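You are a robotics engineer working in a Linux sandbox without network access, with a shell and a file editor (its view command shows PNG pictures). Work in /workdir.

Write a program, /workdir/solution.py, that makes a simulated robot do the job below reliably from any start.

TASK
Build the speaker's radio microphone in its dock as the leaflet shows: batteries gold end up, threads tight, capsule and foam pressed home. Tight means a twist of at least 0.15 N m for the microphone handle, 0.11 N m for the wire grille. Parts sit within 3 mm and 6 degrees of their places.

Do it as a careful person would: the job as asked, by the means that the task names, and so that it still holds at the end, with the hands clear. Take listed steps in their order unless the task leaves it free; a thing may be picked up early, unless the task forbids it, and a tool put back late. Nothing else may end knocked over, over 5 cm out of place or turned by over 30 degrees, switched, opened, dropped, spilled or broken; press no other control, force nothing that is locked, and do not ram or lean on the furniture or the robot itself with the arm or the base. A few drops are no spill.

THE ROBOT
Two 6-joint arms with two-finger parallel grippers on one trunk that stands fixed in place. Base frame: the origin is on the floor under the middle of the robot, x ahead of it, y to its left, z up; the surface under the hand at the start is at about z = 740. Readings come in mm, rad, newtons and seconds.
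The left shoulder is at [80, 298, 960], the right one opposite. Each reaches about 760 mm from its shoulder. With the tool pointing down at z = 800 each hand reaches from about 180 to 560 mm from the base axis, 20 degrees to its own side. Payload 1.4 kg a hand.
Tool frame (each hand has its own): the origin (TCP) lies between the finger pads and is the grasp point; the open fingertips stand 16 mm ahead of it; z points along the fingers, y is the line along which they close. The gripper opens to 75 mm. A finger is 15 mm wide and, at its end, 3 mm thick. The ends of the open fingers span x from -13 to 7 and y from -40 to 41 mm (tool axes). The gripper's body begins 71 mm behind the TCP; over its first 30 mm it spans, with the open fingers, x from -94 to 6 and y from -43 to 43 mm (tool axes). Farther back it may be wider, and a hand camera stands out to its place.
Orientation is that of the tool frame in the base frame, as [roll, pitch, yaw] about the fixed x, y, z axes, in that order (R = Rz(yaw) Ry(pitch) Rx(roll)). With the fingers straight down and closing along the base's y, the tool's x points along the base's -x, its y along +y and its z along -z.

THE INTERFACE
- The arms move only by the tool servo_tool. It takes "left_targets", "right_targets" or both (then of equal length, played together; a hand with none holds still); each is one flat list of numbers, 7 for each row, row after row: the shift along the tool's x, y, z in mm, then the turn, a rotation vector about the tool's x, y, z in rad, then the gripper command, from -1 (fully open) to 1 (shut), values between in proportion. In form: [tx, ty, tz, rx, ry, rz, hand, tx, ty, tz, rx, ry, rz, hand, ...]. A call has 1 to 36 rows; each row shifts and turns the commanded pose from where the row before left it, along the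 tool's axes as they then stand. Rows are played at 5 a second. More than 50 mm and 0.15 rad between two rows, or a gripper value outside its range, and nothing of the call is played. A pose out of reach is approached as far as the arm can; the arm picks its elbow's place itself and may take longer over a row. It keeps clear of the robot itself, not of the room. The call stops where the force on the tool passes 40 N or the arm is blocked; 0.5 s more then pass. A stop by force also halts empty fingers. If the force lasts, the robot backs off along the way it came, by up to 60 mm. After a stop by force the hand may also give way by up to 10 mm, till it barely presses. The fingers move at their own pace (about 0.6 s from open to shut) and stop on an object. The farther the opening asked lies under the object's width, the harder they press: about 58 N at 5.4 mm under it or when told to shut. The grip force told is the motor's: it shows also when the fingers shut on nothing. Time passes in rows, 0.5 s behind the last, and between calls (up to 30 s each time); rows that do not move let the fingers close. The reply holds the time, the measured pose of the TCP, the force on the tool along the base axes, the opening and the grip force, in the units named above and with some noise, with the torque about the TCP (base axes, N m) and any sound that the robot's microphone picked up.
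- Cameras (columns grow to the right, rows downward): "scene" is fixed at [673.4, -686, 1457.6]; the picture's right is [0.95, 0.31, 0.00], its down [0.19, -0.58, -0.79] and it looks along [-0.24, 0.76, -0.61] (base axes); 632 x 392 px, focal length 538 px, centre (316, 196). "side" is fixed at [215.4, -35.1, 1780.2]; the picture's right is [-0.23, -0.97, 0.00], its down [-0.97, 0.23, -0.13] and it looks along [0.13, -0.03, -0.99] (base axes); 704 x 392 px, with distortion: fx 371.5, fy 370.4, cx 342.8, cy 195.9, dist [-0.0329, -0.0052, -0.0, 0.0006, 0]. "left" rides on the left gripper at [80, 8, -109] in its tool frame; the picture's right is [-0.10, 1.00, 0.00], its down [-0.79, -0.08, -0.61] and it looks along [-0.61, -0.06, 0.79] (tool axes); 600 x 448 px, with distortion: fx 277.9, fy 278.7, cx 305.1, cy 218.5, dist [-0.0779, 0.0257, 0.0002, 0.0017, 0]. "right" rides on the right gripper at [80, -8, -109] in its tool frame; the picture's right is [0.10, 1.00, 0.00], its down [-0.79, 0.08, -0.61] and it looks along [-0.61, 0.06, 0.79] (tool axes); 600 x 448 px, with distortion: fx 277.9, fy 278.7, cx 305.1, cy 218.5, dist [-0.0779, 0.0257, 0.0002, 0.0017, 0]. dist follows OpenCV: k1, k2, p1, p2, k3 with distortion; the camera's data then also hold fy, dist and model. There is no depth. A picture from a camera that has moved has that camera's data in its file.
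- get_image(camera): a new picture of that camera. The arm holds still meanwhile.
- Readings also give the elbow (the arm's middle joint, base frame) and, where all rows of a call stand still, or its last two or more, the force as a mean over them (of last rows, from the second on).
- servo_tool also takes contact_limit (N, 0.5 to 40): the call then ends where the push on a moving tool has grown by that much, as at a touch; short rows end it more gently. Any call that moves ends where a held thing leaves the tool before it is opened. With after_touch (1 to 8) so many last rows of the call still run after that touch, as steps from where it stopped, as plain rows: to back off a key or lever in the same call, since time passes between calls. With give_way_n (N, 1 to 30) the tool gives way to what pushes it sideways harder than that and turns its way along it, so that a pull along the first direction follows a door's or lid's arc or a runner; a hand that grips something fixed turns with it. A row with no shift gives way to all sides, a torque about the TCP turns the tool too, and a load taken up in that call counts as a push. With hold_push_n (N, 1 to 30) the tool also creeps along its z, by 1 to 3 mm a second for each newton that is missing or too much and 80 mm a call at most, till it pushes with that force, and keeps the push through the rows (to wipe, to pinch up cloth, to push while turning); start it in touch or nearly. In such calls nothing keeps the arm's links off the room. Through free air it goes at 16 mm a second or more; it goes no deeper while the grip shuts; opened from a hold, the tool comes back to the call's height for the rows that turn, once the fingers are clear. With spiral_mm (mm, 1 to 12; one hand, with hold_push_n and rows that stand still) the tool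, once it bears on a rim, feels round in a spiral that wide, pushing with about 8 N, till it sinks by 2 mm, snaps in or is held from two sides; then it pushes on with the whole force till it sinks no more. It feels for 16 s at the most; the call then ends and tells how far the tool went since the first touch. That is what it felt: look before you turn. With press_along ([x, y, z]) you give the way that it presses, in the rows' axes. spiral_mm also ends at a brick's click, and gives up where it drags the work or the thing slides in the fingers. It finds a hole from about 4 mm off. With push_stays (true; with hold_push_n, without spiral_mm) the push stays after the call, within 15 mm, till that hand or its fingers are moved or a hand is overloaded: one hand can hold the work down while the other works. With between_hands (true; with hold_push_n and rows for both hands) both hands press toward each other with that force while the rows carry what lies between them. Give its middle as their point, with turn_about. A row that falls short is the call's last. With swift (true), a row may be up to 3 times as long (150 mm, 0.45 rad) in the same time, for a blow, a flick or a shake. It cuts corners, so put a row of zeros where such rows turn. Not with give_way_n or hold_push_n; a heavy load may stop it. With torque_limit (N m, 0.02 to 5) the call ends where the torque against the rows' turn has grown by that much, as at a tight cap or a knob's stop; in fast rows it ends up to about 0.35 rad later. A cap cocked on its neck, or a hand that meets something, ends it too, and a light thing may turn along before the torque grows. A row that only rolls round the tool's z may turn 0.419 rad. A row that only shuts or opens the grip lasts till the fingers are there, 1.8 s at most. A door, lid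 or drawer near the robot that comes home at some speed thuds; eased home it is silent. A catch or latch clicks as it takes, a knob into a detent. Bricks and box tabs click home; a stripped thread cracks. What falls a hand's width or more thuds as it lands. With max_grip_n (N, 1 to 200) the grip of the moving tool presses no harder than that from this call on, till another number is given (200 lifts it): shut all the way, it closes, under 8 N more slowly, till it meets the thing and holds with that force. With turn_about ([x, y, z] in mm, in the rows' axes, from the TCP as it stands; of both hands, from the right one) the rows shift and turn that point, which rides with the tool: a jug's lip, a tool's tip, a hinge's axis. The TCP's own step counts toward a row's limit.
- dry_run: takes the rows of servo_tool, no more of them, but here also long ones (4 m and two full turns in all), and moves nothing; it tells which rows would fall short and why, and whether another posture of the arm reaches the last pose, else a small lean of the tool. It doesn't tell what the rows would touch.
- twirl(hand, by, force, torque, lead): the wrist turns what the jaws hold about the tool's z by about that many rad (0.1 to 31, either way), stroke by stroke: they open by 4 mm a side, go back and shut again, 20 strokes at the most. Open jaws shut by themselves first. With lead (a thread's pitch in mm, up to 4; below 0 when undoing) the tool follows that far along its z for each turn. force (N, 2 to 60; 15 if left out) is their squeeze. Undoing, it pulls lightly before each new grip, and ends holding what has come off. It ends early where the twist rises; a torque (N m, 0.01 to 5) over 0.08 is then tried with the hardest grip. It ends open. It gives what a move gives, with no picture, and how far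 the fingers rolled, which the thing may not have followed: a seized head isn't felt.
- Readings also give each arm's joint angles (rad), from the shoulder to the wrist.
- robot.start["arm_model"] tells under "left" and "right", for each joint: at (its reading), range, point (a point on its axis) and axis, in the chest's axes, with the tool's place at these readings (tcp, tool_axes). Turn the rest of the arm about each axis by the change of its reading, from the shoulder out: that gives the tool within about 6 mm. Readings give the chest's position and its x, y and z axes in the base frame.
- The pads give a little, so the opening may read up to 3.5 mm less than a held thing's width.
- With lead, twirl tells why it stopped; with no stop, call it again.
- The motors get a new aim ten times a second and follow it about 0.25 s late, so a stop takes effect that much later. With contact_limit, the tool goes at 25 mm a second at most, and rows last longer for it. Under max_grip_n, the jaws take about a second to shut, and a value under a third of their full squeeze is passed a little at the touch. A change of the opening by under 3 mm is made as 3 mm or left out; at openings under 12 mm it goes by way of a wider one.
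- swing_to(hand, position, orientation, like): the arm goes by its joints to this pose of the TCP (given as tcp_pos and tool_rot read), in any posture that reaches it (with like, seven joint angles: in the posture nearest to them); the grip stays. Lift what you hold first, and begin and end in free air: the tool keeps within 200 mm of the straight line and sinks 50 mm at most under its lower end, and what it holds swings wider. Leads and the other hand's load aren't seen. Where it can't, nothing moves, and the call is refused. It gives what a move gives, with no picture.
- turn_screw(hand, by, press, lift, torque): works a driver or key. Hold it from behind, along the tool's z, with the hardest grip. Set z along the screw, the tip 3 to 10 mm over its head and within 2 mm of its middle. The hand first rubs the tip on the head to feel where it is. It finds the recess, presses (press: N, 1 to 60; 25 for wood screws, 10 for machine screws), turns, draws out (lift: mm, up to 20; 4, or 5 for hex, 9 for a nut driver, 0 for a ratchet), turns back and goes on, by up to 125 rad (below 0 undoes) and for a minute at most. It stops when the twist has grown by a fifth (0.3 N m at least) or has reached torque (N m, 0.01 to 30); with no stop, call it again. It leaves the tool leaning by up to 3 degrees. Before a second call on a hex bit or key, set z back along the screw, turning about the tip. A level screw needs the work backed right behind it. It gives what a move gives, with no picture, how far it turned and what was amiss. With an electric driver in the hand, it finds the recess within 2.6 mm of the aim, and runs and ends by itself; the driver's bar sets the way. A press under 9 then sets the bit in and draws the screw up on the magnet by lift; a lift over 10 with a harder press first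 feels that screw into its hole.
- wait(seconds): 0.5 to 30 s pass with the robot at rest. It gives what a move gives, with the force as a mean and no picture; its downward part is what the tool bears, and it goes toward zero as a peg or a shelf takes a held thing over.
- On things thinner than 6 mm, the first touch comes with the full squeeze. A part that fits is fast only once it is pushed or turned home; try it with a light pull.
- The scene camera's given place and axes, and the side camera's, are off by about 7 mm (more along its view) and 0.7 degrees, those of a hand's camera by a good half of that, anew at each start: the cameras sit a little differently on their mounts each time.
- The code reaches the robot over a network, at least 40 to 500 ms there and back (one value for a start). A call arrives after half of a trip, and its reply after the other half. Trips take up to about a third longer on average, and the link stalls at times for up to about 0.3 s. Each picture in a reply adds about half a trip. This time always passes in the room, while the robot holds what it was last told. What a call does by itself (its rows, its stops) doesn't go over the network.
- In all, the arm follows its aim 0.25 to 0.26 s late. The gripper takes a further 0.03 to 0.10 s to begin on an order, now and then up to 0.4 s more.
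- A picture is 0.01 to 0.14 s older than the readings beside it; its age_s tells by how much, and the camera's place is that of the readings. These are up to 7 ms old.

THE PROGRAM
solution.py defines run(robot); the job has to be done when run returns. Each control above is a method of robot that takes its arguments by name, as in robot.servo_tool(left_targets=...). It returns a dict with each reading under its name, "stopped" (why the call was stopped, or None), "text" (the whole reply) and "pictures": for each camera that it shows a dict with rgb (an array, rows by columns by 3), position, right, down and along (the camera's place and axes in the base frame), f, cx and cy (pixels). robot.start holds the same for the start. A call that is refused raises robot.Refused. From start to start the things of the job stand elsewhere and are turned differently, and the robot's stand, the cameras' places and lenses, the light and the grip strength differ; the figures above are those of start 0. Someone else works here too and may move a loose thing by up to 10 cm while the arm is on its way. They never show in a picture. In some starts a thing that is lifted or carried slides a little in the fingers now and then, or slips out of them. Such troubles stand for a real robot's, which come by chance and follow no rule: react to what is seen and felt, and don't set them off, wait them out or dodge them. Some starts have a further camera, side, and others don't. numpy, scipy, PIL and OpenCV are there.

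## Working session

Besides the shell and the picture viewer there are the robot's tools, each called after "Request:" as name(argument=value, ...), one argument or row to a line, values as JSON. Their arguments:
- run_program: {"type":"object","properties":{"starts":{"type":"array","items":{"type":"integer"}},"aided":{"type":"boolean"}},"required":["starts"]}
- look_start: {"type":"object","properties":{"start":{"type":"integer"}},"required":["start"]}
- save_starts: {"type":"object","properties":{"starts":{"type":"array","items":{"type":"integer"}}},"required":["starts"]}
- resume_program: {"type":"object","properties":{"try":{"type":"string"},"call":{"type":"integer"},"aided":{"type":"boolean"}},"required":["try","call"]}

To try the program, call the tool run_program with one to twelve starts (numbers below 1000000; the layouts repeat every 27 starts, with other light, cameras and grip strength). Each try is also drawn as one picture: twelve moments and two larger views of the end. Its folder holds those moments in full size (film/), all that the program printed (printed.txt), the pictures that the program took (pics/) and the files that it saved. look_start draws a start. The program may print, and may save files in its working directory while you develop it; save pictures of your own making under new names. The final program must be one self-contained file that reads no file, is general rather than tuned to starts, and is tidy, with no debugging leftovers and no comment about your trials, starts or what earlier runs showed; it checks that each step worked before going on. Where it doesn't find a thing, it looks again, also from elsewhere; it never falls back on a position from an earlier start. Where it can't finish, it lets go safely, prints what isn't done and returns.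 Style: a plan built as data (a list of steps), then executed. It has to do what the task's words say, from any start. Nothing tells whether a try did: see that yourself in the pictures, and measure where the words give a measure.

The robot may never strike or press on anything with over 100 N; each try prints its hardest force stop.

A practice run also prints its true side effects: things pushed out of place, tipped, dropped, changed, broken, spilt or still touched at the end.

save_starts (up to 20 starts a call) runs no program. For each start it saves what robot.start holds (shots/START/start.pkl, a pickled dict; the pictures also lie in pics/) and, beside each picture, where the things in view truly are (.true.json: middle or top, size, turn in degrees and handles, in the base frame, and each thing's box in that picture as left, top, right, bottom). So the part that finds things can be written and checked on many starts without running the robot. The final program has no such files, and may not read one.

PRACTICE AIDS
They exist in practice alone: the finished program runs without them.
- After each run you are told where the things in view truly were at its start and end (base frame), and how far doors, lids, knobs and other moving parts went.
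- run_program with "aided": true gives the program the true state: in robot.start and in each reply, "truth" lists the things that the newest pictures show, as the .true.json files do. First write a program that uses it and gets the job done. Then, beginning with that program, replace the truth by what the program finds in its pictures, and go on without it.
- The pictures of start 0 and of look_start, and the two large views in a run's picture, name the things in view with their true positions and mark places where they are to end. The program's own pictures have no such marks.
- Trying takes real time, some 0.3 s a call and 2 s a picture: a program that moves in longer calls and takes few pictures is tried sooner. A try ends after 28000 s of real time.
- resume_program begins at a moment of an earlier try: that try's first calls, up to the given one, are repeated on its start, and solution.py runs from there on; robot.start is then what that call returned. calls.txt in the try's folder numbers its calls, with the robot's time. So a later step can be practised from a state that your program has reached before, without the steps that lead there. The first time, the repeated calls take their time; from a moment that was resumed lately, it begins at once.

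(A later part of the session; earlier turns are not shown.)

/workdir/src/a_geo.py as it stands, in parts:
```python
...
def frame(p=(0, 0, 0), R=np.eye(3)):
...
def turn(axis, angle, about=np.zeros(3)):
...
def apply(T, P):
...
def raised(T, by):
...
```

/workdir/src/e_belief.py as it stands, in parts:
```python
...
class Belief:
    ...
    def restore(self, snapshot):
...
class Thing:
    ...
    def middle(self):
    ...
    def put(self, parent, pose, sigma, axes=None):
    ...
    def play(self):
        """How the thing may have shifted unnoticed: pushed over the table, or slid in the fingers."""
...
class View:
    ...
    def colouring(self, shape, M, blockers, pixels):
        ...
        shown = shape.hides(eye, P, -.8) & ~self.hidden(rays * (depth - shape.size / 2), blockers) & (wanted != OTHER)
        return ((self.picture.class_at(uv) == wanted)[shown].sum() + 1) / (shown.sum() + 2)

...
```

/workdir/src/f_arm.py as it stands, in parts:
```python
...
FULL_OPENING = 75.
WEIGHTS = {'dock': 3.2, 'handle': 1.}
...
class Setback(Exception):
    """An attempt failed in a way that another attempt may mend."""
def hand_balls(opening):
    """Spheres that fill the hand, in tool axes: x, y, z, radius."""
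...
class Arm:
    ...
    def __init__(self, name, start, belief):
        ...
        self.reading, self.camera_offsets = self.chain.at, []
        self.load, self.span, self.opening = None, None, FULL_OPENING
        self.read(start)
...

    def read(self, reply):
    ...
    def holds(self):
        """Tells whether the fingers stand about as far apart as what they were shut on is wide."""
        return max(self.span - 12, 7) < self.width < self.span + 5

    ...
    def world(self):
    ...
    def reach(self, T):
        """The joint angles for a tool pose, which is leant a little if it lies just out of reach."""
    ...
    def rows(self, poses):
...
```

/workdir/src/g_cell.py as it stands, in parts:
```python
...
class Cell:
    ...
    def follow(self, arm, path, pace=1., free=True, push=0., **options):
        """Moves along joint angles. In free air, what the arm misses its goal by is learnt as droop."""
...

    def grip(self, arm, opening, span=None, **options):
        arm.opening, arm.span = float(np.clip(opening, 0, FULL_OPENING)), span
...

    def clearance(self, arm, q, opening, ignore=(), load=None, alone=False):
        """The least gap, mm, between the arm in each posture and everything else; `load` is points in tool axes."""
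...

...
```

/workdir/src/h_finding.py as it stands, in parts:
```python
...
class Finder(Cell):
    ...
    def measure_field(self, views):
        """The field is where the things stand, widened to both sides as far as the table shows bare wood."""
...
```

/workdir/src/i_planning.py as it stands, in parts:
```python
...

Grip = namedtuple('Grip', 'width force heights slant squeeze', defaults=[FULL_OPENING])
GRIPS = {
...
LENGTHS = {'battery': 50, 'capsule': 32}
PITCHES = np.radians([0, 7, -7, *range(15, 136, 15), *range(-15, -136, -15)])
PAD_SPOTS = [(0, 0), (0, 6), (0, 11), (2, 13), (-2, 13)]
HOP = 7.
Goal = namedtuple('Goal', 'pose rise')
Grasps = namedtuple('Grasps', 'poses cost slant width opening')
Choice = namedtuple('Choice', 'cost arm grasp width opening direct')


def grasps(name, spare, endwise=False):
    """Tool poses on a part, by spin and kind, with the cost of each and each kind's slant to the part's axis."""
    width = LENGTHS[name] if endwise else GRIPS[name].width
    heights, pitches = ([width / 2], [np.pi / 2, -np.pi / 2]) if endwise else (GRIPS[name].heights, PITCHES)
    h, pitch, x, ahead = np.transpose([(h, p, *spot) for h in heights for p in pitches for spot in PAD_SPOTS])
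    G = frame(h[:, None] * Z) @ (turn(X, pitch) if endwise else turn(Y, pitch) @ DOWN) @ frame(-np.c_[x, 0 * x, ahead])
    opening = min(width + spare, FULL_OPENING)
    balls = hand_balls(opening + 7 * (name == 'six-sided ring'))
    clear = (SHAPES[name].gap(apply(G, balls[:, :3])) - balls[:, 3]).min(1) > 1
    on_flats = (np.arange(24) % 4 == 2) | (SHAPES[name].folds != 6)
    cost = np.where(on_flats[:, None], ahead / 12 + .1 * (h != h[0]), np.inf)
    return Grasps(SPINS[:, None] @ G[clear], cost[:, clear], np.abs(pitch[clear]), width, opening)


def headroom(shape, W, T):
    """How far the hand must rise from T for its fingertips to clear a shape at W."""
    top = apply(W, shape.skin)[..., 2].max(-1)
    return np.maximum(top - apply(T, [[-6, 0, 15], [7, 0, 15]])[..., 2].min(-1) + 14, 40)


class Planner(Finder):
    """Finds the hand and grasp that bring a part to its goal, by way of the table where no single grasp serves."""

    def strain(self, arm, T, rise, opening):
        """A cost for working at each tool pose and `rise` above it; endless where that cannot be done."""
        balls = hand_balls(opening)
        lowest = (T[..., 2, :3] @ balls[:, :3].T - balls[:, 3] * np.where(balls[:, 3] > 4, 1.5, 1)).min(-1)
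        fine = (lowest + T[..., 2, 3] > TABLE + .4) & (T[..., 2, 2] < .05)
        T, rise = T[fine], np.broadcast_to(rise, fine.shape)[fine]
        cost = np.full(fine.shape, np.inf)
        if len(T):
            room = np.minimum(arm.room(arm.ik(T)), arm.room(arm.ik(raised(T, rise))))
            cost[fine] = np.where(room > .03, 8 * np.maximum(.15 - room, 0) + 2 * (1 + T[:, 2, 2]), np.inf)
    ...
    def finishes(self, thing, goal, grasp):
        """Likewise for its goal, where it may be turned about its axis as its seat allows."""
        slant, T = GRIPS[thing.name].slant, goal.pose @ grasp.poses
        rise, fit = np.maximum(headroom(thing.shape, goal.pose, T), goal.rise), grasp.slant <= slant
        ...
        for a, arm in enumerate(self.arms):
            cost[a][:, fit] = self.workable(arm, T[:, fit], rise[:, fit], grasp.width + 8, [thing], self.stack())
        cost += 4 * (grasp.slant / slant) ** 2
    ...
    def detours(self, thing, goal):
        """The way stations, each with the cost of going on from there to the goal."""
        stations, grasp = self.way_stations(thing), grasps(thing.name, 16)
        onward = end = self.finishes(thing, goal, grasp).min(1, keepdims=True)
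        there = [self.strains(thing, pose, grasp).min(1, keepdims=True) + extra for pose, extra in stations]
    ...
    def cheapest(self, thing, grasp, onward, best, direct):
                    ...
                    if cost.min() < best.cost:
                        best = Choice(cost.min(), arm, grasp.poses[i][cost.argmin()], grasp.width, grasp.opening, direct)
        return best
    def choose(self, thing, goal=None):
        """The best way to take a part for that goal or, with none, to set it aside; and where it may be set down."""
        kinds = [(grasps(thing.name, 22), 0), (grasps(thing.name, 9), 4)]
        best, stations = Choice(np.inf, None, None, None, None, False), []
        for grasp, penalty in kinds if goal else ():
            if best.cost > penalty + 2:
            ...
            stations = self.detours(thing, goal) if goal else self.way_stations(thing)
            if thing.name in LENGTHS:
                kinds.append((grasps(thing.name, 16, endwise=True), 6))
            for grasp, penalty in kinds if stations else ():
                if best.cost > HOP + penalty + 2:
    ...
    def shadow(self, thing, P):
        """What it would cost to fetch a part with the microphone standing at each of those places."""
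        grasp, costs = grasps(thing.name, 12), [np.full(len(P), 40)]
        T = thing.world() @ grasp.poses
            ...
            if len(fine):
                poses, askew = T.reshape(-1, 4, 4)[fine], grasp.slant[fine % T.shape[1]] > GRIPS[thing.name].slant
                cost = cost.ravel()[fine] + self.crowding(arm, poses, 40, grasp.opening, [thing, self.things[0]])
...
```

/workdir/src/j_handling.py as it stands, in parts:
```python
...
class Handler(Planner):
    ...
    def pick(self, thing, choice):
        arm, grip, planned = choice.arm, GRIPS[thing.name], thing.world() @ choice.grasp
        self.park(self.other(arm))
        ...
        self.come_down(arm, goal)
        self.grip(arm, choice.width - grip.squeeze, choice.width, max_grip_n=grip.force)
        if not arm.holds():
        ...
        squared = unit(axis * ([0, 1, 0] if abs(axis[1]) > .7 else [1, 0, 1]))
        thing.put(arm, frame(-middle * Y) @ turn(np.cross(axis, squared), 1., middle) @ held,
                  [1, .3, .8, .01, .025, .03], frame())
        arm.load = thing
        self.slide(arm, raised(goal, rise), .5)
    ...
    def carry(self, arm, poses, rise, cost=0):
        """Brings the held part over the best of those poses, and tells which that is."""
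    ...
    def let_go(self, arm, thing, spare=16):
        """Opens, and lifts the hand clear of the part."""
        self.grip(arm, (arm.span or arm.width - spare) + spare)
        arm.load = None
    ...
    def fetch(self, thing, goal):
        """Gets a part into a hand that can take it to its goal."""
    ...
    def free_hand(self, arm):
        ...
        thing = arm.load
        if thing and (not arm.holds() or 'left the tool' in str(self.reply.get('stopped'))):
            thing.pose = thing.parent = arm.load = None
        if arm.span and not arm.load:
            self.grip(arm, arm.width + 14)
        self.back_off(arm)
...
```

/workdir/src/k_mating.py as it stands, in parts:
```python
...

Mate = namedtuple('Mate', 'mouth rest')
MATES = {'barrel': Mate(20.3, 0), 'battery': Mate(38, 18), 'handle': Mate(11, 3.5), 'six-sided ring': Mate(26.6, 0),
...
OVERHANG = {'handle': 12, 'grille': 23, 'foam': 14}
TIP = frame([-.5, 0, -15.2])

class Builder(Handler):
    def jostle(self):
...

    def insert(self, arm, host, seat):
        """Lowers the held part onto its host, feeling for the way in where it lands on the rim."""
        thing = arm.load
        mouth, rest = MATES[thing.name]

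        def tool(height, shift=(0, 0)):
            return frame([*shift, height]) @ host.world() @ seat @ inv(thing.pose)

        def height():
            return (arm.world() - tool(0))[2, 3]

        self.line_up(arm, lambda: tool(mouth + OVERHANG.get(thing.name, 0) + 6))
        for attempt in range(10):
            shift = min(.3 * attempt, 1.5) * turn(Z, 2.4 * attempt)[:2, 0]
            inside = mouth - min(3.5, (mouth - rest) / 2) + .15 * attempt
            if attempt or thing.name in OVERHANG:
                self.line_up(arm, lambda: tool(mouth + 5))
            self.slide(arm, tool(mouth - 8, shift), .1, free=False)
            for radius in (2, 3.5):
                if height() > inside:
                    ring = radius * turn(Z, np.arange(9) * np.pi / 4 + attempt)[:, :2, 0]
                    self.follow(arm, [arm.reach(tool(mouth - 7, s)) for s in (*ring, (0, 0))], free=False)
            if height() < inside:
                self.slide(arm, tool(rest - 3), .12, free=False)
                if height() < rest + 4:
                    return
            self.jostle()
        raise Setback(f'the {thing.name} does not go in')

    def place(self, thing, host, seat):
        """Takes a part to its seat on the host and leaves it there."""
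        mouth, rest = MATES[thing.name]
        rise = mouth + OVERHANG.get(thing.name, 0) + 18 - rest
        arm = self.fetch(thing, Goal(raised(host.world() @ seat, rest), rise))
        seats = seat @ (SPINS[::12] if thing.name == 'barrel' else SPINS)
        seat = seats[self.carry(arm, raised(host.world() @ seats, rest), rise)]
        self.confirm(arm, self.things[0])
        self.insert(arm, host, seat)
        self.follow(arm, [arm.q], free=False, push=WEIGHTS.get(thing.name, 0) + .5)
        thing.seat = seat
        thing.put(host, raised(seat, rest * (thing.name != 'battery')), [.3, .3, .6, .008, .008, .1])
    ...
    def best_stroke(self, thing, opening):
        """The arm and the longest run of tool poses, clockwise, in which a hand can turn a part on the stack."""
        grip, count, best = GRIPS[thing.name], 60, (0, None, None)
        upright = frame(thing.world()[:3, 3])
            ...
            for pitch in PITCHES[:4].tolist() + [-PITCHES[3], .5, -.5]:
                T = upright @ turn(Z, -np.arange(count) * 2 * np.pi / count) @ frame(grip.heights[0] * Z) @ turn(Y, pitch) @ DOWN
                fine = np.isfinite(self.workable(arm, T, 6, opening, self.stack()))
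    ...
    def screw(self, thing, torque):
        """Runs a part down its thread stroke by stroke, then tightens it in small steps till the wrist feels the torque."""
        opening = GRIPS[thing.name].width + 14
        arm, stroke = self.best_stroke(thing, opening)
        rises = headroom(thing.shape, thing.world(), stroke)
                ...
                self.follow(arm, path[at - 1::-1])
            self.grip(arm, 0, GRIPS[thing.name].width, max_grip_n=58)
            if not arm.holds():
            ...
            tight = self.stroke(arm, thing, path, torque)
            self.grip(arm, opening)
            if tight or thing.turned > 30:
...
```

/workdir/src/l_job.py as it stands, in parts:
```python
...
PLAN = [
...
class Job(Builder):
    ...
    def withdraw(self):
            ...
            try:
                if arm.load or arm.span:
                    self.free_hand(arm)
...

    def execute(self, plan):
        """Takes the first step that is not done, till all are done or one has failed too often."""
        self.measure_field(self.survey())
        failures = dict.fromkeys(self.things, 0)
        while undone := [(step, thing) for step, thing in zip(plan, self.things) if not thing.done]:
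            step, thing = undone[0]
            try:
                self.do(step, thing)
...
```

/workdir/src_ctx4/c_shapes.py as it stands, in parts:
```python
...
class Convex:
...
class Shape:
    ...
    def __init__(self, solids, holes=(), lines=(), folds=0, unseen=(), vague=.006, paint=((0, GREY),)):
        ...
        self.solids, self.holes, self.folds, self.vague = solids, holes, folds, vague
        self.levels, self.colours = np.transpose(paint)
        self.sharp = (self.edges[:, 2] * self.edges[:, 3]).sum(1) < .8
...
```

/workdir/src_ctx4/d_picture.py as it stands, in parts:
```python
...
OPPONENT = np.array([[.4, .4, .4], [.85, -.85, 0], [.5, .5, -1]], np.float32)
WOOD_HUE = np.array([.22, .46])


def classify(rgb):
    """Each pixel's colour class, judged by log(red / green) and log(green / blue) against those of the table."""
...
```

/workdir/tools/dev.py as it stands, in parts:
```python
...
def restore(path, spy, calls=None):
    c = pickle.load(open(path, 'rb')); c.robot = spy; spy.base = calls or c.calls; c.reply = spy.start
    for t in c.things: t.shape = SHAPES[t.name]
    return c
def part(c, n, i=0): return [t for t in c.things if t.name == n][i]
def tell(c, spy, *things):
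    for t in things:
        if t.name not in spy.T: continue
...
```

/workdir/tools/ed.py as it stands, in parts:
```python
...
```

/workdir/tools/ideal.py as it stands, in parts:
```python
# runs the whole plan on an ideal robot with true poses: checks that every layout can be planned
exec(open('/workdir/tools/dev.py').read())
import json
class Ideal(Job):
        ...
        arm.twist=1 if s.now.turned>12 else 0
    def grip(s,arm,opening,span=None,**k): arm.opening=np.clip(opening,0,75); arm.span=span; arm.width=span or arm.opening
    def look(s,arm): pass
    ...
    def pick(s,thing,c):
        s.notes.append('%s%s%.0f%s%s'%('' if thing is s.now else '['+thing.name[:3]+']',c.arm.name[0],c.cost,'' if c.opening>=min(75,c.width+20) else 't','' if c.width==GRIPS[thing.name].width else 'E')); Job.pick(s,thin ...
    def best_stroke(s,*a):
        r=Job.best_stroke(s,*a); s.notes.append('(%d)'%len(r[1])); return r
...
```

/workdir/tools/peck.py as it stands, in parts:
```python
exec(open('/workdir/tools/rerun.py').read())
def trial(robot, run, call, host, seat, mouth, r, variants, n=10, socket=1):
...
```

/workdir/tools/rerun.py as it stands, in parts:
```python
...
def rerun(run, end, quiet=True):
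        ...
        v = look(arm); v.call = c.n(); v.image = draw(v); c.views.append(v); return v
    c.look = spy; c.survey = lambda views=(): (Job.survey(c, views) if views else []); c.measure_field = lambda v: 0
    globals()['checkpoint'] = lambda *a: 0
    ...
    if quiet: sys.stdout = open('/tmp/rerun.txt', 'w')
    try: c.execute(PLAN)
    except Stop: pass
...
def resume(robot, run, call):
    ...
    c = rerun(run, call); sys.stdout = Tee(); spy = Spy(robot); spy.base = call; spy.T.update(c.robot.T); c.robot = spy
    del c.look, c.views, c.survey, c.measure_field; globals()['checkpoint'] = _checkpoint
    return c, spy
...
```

```bash
cd /workdir; cat > /tmp/e.py <<'EOF'
exec(open('/workdir/tools/ed.py').read())
between('src/i_planning.py', "Grip = namedtuple(", "def headroom(", '''PITCHES = np.radians([0, 7, -7, *range(15, 136, 15), *range(-15, -136, -15)])
PAD_SPOTS = [(0, 0), (0, 6), (0, 11), (2, 13), (-2, 13)]
HOP = 7.
Hold = namedtuple('Hold', 'pose cost slant')
Grip = namedtuple('Grip', 'width give force holds')
Goal = namedtuple('Goal', 'pose rise')
Grasps = namedtuple('Grasps', 'poses cost slant grip opening')
Choice = namedtuple('Choice', 'cost arm grasp grip opening direct')


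def across(*heights):
    return [Hold(frame(h * Z) @ turn(Y, pitch) @ DOWN @ frame([-x, 0, -ahead]), ahead / 12 + .1 * i, abs(pitch))
            for i, h in enumerate(heights) for pitch in PITCHES for x, ahead in PAD_SPOTS]


def endwise(length):
    return [Hold(frame(length / 2 * Z) @ turn(X, side * np.pi / 2) @ frame([-x, 0, -ahead]), 4 + ahead / 12, np.pi)
            for side in (-1, 1) for x, ahead in PAD_SPOTS]


def by_wall(radius):
    """One fingertip in the bore, only half way down, so that the ring can start onto the neck."""
    return [Hold(frame([0, side * radius, 4.2 + 5 * abs(pitch)]) @ turn(Y, pitch) @ DOWN @ frame([1, 0, -15.2]), 0, abs(pitch))
            for side in (-1, 1) for pitch in np.radians([0, -7, 7, -15, -30])]


# A part is joined in its first grip, slanted by SLANTS at most; a second grip only serves to shift it on the table.
GRIPS = {
    'dock': [Grip(62, 5, 58, across(24))],
    'barrel': [Grip(36, 5, 45, across(56, 42))],
    'battery': [Grip(13.4, 4, 25, across(42, 28)), Grip(50, 5, 15, endwise(50))],
    'handle': [Grip(38, 5, 58, across(66, 45))],
    'six-sided ring': [Grip(8, 6, 10, by_wall(18)), Grip(44, 16, 4, across(5))],
    'channel ring': [Grip(39.7, 5, 15, across(5))],
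    'capsule': [Grip(22.4, 4, 45, across(20)), Grip(32, 5, 20, endwise(32))],
    'grille': [Grip(47.4, 6, 40, across(27))],
    'foam': [Grip(58.5, 20, 3, across(20))],
}
SLANTS = {'dock': .9, 'barrel': .7, 'battery': .7, 'handle': 1.6, 'six-sided ring': .6, 'channel ring': .6,
          'capsule': 1.6, 'grille': .6, 'foam': .8}


def grasps(name, grip, spare):
    """Tool poses on a part, by spin and kind, with the cost of each and each kind's slant to the part's axis."""
    shape, opening = SHAPES[name], min(grip.width + spare, FULL_OPENING)
    G, cost, slant = (np.array(column) for column in zip(*grip.holds))
    balls = hand_balls(opening + 7 * (shape.folds == 6))
    clear = ((shape.gap(apply(G, balls[:, :3])) - balls[:, 3]).min(1) > 1) | (G[:, 1, 3] ** 2 > 100) & (shape.folds == 6)
    on_flats = (np.arange(24) % 4 == 2) | (shape.folds != 6)
    return Grasps(SPINS[:, None] @ G[clear], np.where(on_flats[:, None], cost[clear], np.inf), slant[clear], grip, opening)


''')
f='src/i_planning.py'
sub(f, "slant, T = GRIPS[thing.name].slant, goal.pose", "slant, T = SLANTS[thing.name], goal.pose")
sub(f, "grasp.width + 8, [thing]", "grasp.grip.width + 8, [thing]")
sub(f, "grasps(thing.name, 16)\n", "grasps(thing.name, GRIPS[thing.name][0], 16)\n")
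sub(f, "grasp.width, grasp.opening, direct)", "grasp.grip, grasp.opening, direct)")
sub(f, "kinds = [(grasps(thing.name, 22), 0), (grasps(thing.name, 9), 4)]", "kinds = [(grasps(thing.name, grip, spare), penalty) for grip in GRIPS[thing.name] for spare, penalty in ((20, 0), (9, 4))]")
sub(f, "for grasp, penalty in kinds if goal else ():", "for grasp, penalty in kinds[:2] if goal else ():")
sub(f, """            if thing.name in LENGTHS:
                kinds.append((grasps(thing.name, 16, endwise=True), 6))
""", "")
sub(f, "grasp, costs = grasps(thing.name, 12), [np.full(len(P), 40)]", "grip = GRIPS[thing.name][-(thing.shape.folds == 6)]\n        grasp, costs = grasps(thing.name, grip, 12), [np.full(len(P), 40)]")
sub(f, "> GRIPS[thing.name].slant", "> SLANTS[thing.name]")
f='src/j_handling.py'
sub(f, "arm, grip, planned = choice.arm, GRIPS[thing.name], thing", "arm, planned = choice.arm, thing")
sub(f, "self.grip(arm, choice.width - grip.squeeze, choice.width, max_grip_n=grip.force)", "self.clasp(arm, choice.grip)")
sub(f, """        thing.put(arm, frame(-middle * Y) @ turn(np.cross(axis, squared), 1., middle) @ held,
                  [1, .3, .8, .01, .025, .03], frame())
""", """        aside = apply(inv(choice.grasp), thing.shape.middle)[1]
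        thing.put(arm, frame((aside - middle[1]) * Y) @ turn(np.cross(axis, squared), 1., middle) @ held,
                  [1, .3 + abs(aside) / 25, .8, .01 + abs(aside) / 400, .025, .03], frame(middle))
""")
sub(f, "self.grip(arm, (arm.span or arm.width - spare) + spare)", "self.open(arm, arm.grip.width + spare if arm.grip else arm.opening)")
sub(f, """        if arm.span and not arm.load:
            self.grip(arm, arm.width + 14)""", """        if arm.grip and not arm.load:
            self.open(arm, arm.width + 14)""")
sub(f, """        if thing and (not arm.holds() or 'left the tool' in str(self.reply.get('stopped'))):
            thing.pose = thing.parent = arm.load = None
""", """        if thing and (not arm.holds() or 'left the tool' in str(self.reply.get('stopped'))):
            thing.pose = thing.parent = arm.load = None
""")
sub('src/l_job.py', "if arm.load or arm.span:", "if arm.grip:")
between('src/g_cell.py', "    def grip(self, arm", "    def clearance(", '''    def open(self, arm, opening):
        arm.opening, arm.grip = min(opening, FULL_OPENING), None
        self.play(arm, arm.rows([frame()] * 2))

    def clasp(self, arm, grip):
        arm.opening, arm.grip = 0, grip
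        self.play(arm, arm.rows([frame()] * 2), max_grip_n=grip.force)

''')
sub('src/f_arm.py', "self.load, self.span, self.opening", "self.load, self.grip, self.opening")
sub('src/f_arm.py', "return max(self.span - 12, 7) < self.width < self.span + 5", "return -self.grip.give < self.width - self.grip.width < 5")
f='src/k_mating.py'
sub(f, "grip, count, best = GRIPS[thing.name], 60, (0, None, None)", "level, count, best = GRIPS[thing.name][0].holds[0].pose[2, 3], 60, (0, None, None)")
sub(f, "frame(grip.heights[0] * Z)", "frame(level * Z)")
sub(f, "opening = GRIPS[thing.name].width + 14\n", "grip = GRIPS[thing.name][0]._replace(force=58)\n        opening = grip.width + 14\n")
sub(f, "self.grip(arm, 0, GRIPS[thing.name].width, max_grip_n=58)", "self.clasp(arm, grip)")
sub(f, "self.grip(arm, opening)", "self.open(arm, opening)")
between(f, "Mate = namedtuple", "TIP = frame", '''# Heights over a part's seat: where it meets the rim, where the hand leaves it, and where it then lies.
Mate = namedtuple('Mate', 'mouth release rest overhang')
MATES = {
    'barrel': Mate(20.3, 0, 0, 0),
    'battery': Mate(38, 18, 0, 0),
    'handle': Mate(11, 3.5, 3.5, 12),
    'six-sided ring': Mate(26.6, 22.4, 0, 0),
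    'channel ring': Mate(18.3, 0, 0, 0),
    'capsule': Mate(8.6, .6, .6, 0),
    'grille': Mate(8.7, 4, 4, 23),
    'foam': Mate(24, 1, 1, 14),
}
ROUND = turn(Z, np.arange(16) * np.pi / 4)[:, :3, 0]
''')
between(f, "    def insert(self", "    def best_stroke(", '''    def insert(self, arm, host, seat):
        """Lowers the held part onto its host with a light push, and rocks it round wherever it catches."""
        thing, mate = arm.load, MATES[arm.load.name]

        def tool(level, lean=np.zeros(3)):
            return raised(host.world() @ seat @ frame(R=rot(lean)), level) @ inv(thing.pose)

        def height():
            return (thing.world() - host.world() @ seat)[2, 3]

        def sink(level):
            path = [arm.reach(tool(h)) for h in (level + 2, level, level)]
            self.follow(arm, path, .2, free=False, push=np.outer([0, 0, -push], Z))

        def rock(angle):
            leans = [*angle * ROUND, np.zeros(3)]
            self.follow(arm, [arm.reach(tool(height() - 1, lean)) for lean in leans], .5, free=False, push=push)

        if mate.overhang:
            self.line_up(arm, lambda: tool(mate.mouth + mate.overhang + 6))
        for attempt in range(6):
            self.line_up(arm, lambda: tool(mate.mouth + 5))
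            level, stalls, push = mate.mouth - 1, 0, 1.5 + .4 * attempt + WEIGHTS.get(thing.name, 0) / 2
            sink(level)
            while stalls < 2 and height() > mate.release + 1.5:
                before = height()
                if before > level - 2:
                    rock(.09 if before > mate.mouth - 6 else .025)
                level = max(height() - 7, mate.release)
                if height() > mate.release + 1.5:
                    sink(level)
                stalls = 0 if height() < before - 2 else stalls + 1
            if height() < min(mate.release + 3.5, mate.mouth - 2.2):
                return
            self.jostle()
        raise Setback(f'the {thing.name} does not go in')

    def place(self, thing, host, seat):
        """Takes a part to its seat on the host and leaves it there."""
        mate = MATES[thing.name]
        rise = mate.mouth + mate.overhang + 18 - mate.release
        arm = self.fetch(thing, Goal(raised(host.world() @ seat, mate.release), rise))
        seats = seat @ (SPINS[::12] if thing.name == 'barrel' else SPINS)
        seat = seats[self.carry(arm, raised(host.world() @ seats, mate.release), rise)]
        self.confirm(arm, self.things[0])
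        self.insert(arm, host, seat)
        self.follow(arm, [arm.q], free=False, push=WEIGHTS.get(thing.name, 0) + .5)
        thing.seat = seat
        thing.put(host, raised(seat, mate.rest), [.3, .3, .6, .008, .008, .1])
        self.jostle()
        self.let_go(arm, thing, 8 if thing.name == 'battery' else 14)
        self.confirm(arm, thing)

''')
# colours: how well a seen class agrees with a wanted one
sub('src/d_picture.py', "WOOD_HUE = np.array([.22, .46])\n", """WOOD_HUE = np.array([.22, .46])
LIKENESS = np.eye(6)
LIKENESS[[GREEN, GREY, YELLOW, YELLOW, BROWN], [OTHER, OTHER, OTHER, WOOD, WOOD]] = .8, .5, .5, .45, .3
""")
sub('src/e_belief.py', "return ((self.picture.class_at(uv) == wanted)[shown].sum() + 1) / (shown.sum() + 2)", "return (LIKENESS[wanted, self.picture.class_at(uv)][shown].sum() + 2) / (shown.sum() + 3)")
sub('src/c_shapes.py', "self.levels, self.colours = np.transpose(paint)", "self.levels, self.colours = (np.array(column) for column in zip(*paint))")
sub('tools/ideal.py', "def grip(s,arm,opening,span=None,**k): arm.opening=np.clip(opening,0,75); arm.span=span; arm.width=span or arm.opening", "def play(s,arm,rows,**k): arm.width=arm.grip.width if arm.grip else arm.opening")
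sub('tools/ideal.py', "'' if c.opening>=min(75,c.width+20) else 't','' if c.width==GRIPS[thing.name].width else 'E'", "'' if c.opening>=min(75,c.grip.width+20) else 't','' if c.grip is GRIPS[thing.name][0] else 'E'")
sub('tools/dev.py', "    for t in c.things: t.shape = SHAPES[t.name]\n", "    for t in c.things: t.shape = SHAPES[t.name]\n    for a in c.arms:\n        a.__dict__.setdefault('grip', None)\n        for k, f in a.fingers.items(): f.shape = FINGERS[k]\n")
EOF
python3 /tmp/e.py; (python3 tools/ideal.py $(seq 0 13) > /tmp/i1.txt 2>&1 &  python3 tools/ideal.py $(seq 14 26) > /tmp/i2.txt 2>&1; wait); cat /tmp/i1.txt /tmp/i2.txt | grep -o "^[0-9]* \|six:[^ ]*\|!!.*\|Error.*" | tr '\n' ' '; grep -n "checkpoint" runs/027_start1/out.txt | tr '\n' ' '
```

```text
                                    Error: setting an array element with a sequence. The requested array has an inhomogeneous shape after 1 dimensions. The detected shape was (3,) + inhomogeneous part.                                     Error: setting an array element with a sequence. The requested array has an inhomogeneous shape after 1 dimensions. The detected shape was (3,) + inhomogeneous part. 2:== checkpoint 26 at call 26 9:== checkpoint 47 at call 47 22:== checkpoint 82 at call 82 35:== checkpoint 122 at call 122 37:== checkpoint 122 at call 122 59:== checkpoint 209 at call 209 61:== checkpoint 209 at call 209 71:== checkpoint 225 at call 225 85:== checkpoint 289 at call 289 92:== checkpoint 304 at call 304 104:== checkpoint 320 at call 320 111:== checkpoint 329 at call 329 123:== checkpoint 347 at call 347 130:== checkpoint 356 at call 356 147:== checkpoint 391 at call 391 
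```

```bash
cd /workdir; tail -12 /tmp/i1.txt
```

```text
    self.insert(arm, host, seat)
    ~~~~~~~~~~~^^^^^^^^^^^^^^^^^
  File "/workdir/src/k_mating.py", line 60, in insert
    sink(level)
    ~~~~^^^^^^^
  File "/workdir/src/k_mating.py", line 49, in sink
    self.follow(arm, path, .2, free=False, push=np.outer([0, 0, -push], Z))
    ~~~~~~~~~~~^^^^^^^^^^^^^^^^^^^^^^^^^^^^^^^^^^^^^^^^^^^^^^^^^^^^^^^^^^^^
  File "/workdir/tools/ideal.py", line 6, in follow
    arm.moved_to(path[-1]-arm.error(arm.chain.weight(path[-1])-arm.usual_weight)); arm.force=np.array([0,0,push])
                                                                                             ~~~~~~~~^^^^^^^^^^^^
ValueError: setting an array element with a sequence. The requested array has an inhomogeneous shape after 1 dimensions. The detected shape was (3,) + inhomogeneous part.
```

```bash
cd /workdir; sed -i 's/arm.force=np.array(\[0,0,push\])/arm.force=np.array([0,0,np.max(push)])/' tools/ideal.py; (python3 tools/ideal.py $(seq 0 13) > /tmp/i1.txt 2>&1 &  python3 tools/ideal.py $(seq 14 26) > /tmp/i2.txt 2>&1; wait); cat /tmp/i1.txt /tmp/i2.txt | grep -o "^[0-9][0-9]* \|six:[^ ]*\|!!.*\|Error.*" | tr '\n' ' '; sed -n 137,160p runs/027_start1/out.txt | cut -c1-200
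cat >> tools/rerun.py <<'EOF'
def go_on(run, call, fix=None):
    """run(robot) that continues the job from a checkpoint"""
    def f(robot):
        sys.stdout = Tee(); spy = Spy(robot); c = restore(f'/workdir/runs/{run}/cp_{call}.pkl', spy)
        if fix: fix(c)
        try: c.work(PLAN)
        finally: spy.save(); print('calls', len(spy.log))
    return guarded(f)
EOF
python3 - <<'EOF'
exec(open('/workdir/tools/ed.py').read())
sub('src/l_job.py', '''    def execute(self, plan):
        """Takes the first step that is not done, till all are done or one has failed too often."""
        self.measure_field(self.survey())
''', '''    def execute(self, plan):
        self.measure_field(self.survey())
        self.work(plan)

    def work(self, plan):
        """Takes the first step that is not done, till all are done or one has failed too often."""
''')
sub('tools/rerun.py', "; c.survey = lambda views=(): (Job.survey(c, views) if views else []); c.measure_field = lambda v: 0", "")
sub('tools/rerun.py', "try: c.execute(PLAN)", "try: c.work(PLAN)")
sub('tools/rerun.py', "del c.look, c.views, c.survey, c.measure_field;", "del c.look, c.views;")
EOF
cat > solution.py <<'EOF'
exec(open('/workdir/tools/rerun.py').read())
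run = go_on('027_start1', 289)
EOF
```

```text
0  six:l1 1  six:l12E>r1 2  six:l5 3  six:l1 4  six:l1 5  six:l2 6  six:r8>l1 7  six:r1 8  six:l1 9  six:l2 10  six:l1 11  six:l8>r1 12  six:l2 13  six:l1 14  six:l5 15  six:l2 16  six:r1 17  six:r1 18  six:l2 19  six:l1 20  six:l1 21  six:[cap]l2>l12E>l1 22  six:l8>r1 23  six:l2 24  six:l1 25  six:l8>r1 26  six:l1   pick six-sided ring right cost 2.6 opening 66 direct True
  [374] r w66.2 six-sid:0.91/220/1.0    six-sided ring est [400.7 -96.8 744.1] tilt 0.1 yaw -15 | true [402.0, -98.0, 744.0] tilt 0 yaw -136.0 z [740.0, 749.0]
  [382] r w43.6 six-sid:0.04/244/0.9    six-sided ring est [401.2 -96.8 783.1] tilt 0.4 yaw -15 | true [403.0, -97.0, 744.0] tilt 0 yaw -135.0 z [740.0, 749.0]
Setback: the six-sided ring is not where it should be.
  [385] r w43.6 six-sid:0.03/243/0.9    six-sided ring est [399.7 -97.7 786.1] tilt 0.2 yaw -0 | true [403.0, -97.0, 744.0] tilt 0 yaw -135.0 z [740.0, 749.0]
While recovering, the six-sided ring is not where it should be.
  [388] r w43.6 six-sid:0.04/244/0.9    six-sided ring est [400.1 -93.3 785.9] tilt 0.7 yaw 0 | true [403.0, -97.0, 744.0] tilt 0 yaw -135.0 z [740.0, 749.0]
While recovering, the six-sided ring is not where it should be.
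  [391] r w43.6 six-sid:0.04/244/0.9    six-sided ring est [398.8 -92.7 785.1] tilt 0.2 yaw -0 | true [403.0, -97.0, 744.0] tilt 0 yaw -135.0 z [740.0, 749.0]
While recovering, the six-sided ring is not where it should be.
== checkpoint 391 at call 391
STEP six-sided ring
  pick six-sided ring right cost 2.0 opening 66 direct True
  [392] r w65.9 six-sid:None six-sid:None    six-sided ring est [397.8 -93.3 811.2] tilt 0.1 yaw -60 | true [403.0, -97.0, 744.0] tilt 0 yaw -135.0 z [740.0, 749.0]
Setback: the six-sided ring has slipped out.
Not done: six-sided ring, channel ring, capsule, grille, foam
calls 396 cpu 64
```

Request:
resume_program(
  try="027_start1",
  call=289,
  aided=true,
)

```text
start 1: the program ran to its end; ended at 1627 s after 688 calls; force stops 0; side effects: club pile was pushed out of place; picture: runs/031_start1/film.png
truly, at the start (base frame, mm): microphone dock middle [669.0, -142.0, 755.0], turned -149.0 degrees; battery barrel middle [555.0, 180.0, 778.0], turned -165.0 degrees; slim battery middle [394.0, -258.0, 765.0], turned 100.0 degrees; slim battery middle [550.0, -275.0, 765.0], turned 34.0 degrees; six-sided ring middle [649.0, 67.0, 744.0], turned -90.0 degrees; channel ring middle [514.0, -145.0, 744.0], turned 77.0 degrees; microphone handle middle [438.0, -104.0, 760.0], turned 70.0 degrees; microphone capsule middle [419.0, 59.0, 751.0], turned 176.0 degrees; wire grille middle [496.0, -307.0, 766.0], turned 2.0 degrees; foam windscreen middle [681.0, -325.0, 763.0], turned -81.0 degrees; pizza box left front ear middle [415.0, 374.0, 741.0], turned to -0.0 degrees (shut 90.0, open 0.0); pizza box left side middle [415.0, 491.0, 741.0], turned to 0.0 degrees (shut 90.0, open 0.0); capsule holder middle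 [498.0, -222.0, 748.0], turned -90.0 degrees; pizza box front wall middle [526.0, 374.0, 741.0], turned to -0.0 degrees (shut 90.0, open 0.0); pizza box left back ear middle [415.0, 607.0, 741.0], turned to 0.0 degrees (shut 90.0, open 0.0); pizza box wall top middle [526.0, 346.0, 741.0], turned to -0.0 degrees (shut 90.0, open 0.0)
truly, at the end (base frame, mm): microphone dock middle [402.0, -331.0, 755.0], turned -136.0 degrees; battery barrel middle [401.0, -331.0, 788.0], turned 43.0 degrees; six-sided ring middle [402.0, -331.0, 897.0], turned -76.0 degrees; channel ring middle [402.0, -331.0, 906.0], turned 20.0 degrees; microphone handle middle [402.0, -331.0, 867.0], turned -98.0 degrees; microphone capsule middle [402.0, -331.0, 927.0], turned 84.0 degrees; wire grille middle [402.0, -331.0, 937.0], turned 41.0 degrees; foam windscreen middle [402.0, -331.0, 948.0], turned -54.0 degrees; pizza box left side middle [415.0, 491.0, 741.0], turned to 0.0 degrees (shut 90.0, open 0.0); pizza box left front ear middle [415.0, 374.0, 741.0], turned to -0.0 degrees (shut 90.0, open 0.0); pizza box left back ear middle [415.0, 607.0, 741.0], turned to 0.0 degrees (shut 90.0, open 0.0); folded blue t-shirt middle [474.0, -691.0, 769.0], turned -91.0 degrees; pizza box middle [526.0, 491.0, 741.0], turned 0.0 degrees; folded blue t-shirt middle [467.0, -688.0, 749.0], turned -93.0 degrees; pizza box left lid wing middle [425.0, 723.0, 741.0], turned to 0.0 degrees (shut 90.0, open 0.0); pizza box front wall middle [526.0, 374.0, 741.0], turned to -0.0 degrees (shut 90.0, open 0.0)
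truly, parts that move: pizza box left front ear turns from 90 (shut) to 0 (open) degrees: -0 at the start, -0 to -0 on the way, -0 at the end; pizza box left side turns from 90 (shut) to 0 (open) degrees: 0 at the start, 0 to 0 on the way, 0 at the end; pizza box front wall turns from 90 (shut) to 0 (open) degrees: -0 at the start, -0 to -0 on the way, -0 at the end; pizza box left back ear turns from 90 (shut) to 0 (open) degrees: 0 at the start, 0 to 0 on the way, 0 at the end; pizza box wall top turns from 90 (shut) to 0 (open) degrees: -0 at the start, -0 to -0 on the way, -0 at the end; pizza box left lid wing turns from 90 (shut) to 0 (open) degrees: 0 at the start, 0 to 0 on the way, 0 at the end; pizza box inner wall turns from 90 (shut) to 0 (open) degrees: 0 at the start, 0 to 0 on the way, 0 at the end; pizza box right front ear turns from 90 (shut) to 0 (open) degrees: -0 at the start, -0 to -0 on the way, -0 at the end
Setback: the six-sided ring is not where it should be.
Setback: the right arm was stopped: stopped in row 31 (right hand): the arm was blocked (hand on something outside); the commanded pose is now the measured one.
Setback: the handle does not go in.
Setback: the six-sided ring does not go in.
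Setback: the six-sided ring is not where it should be.
The microphone is built.
```

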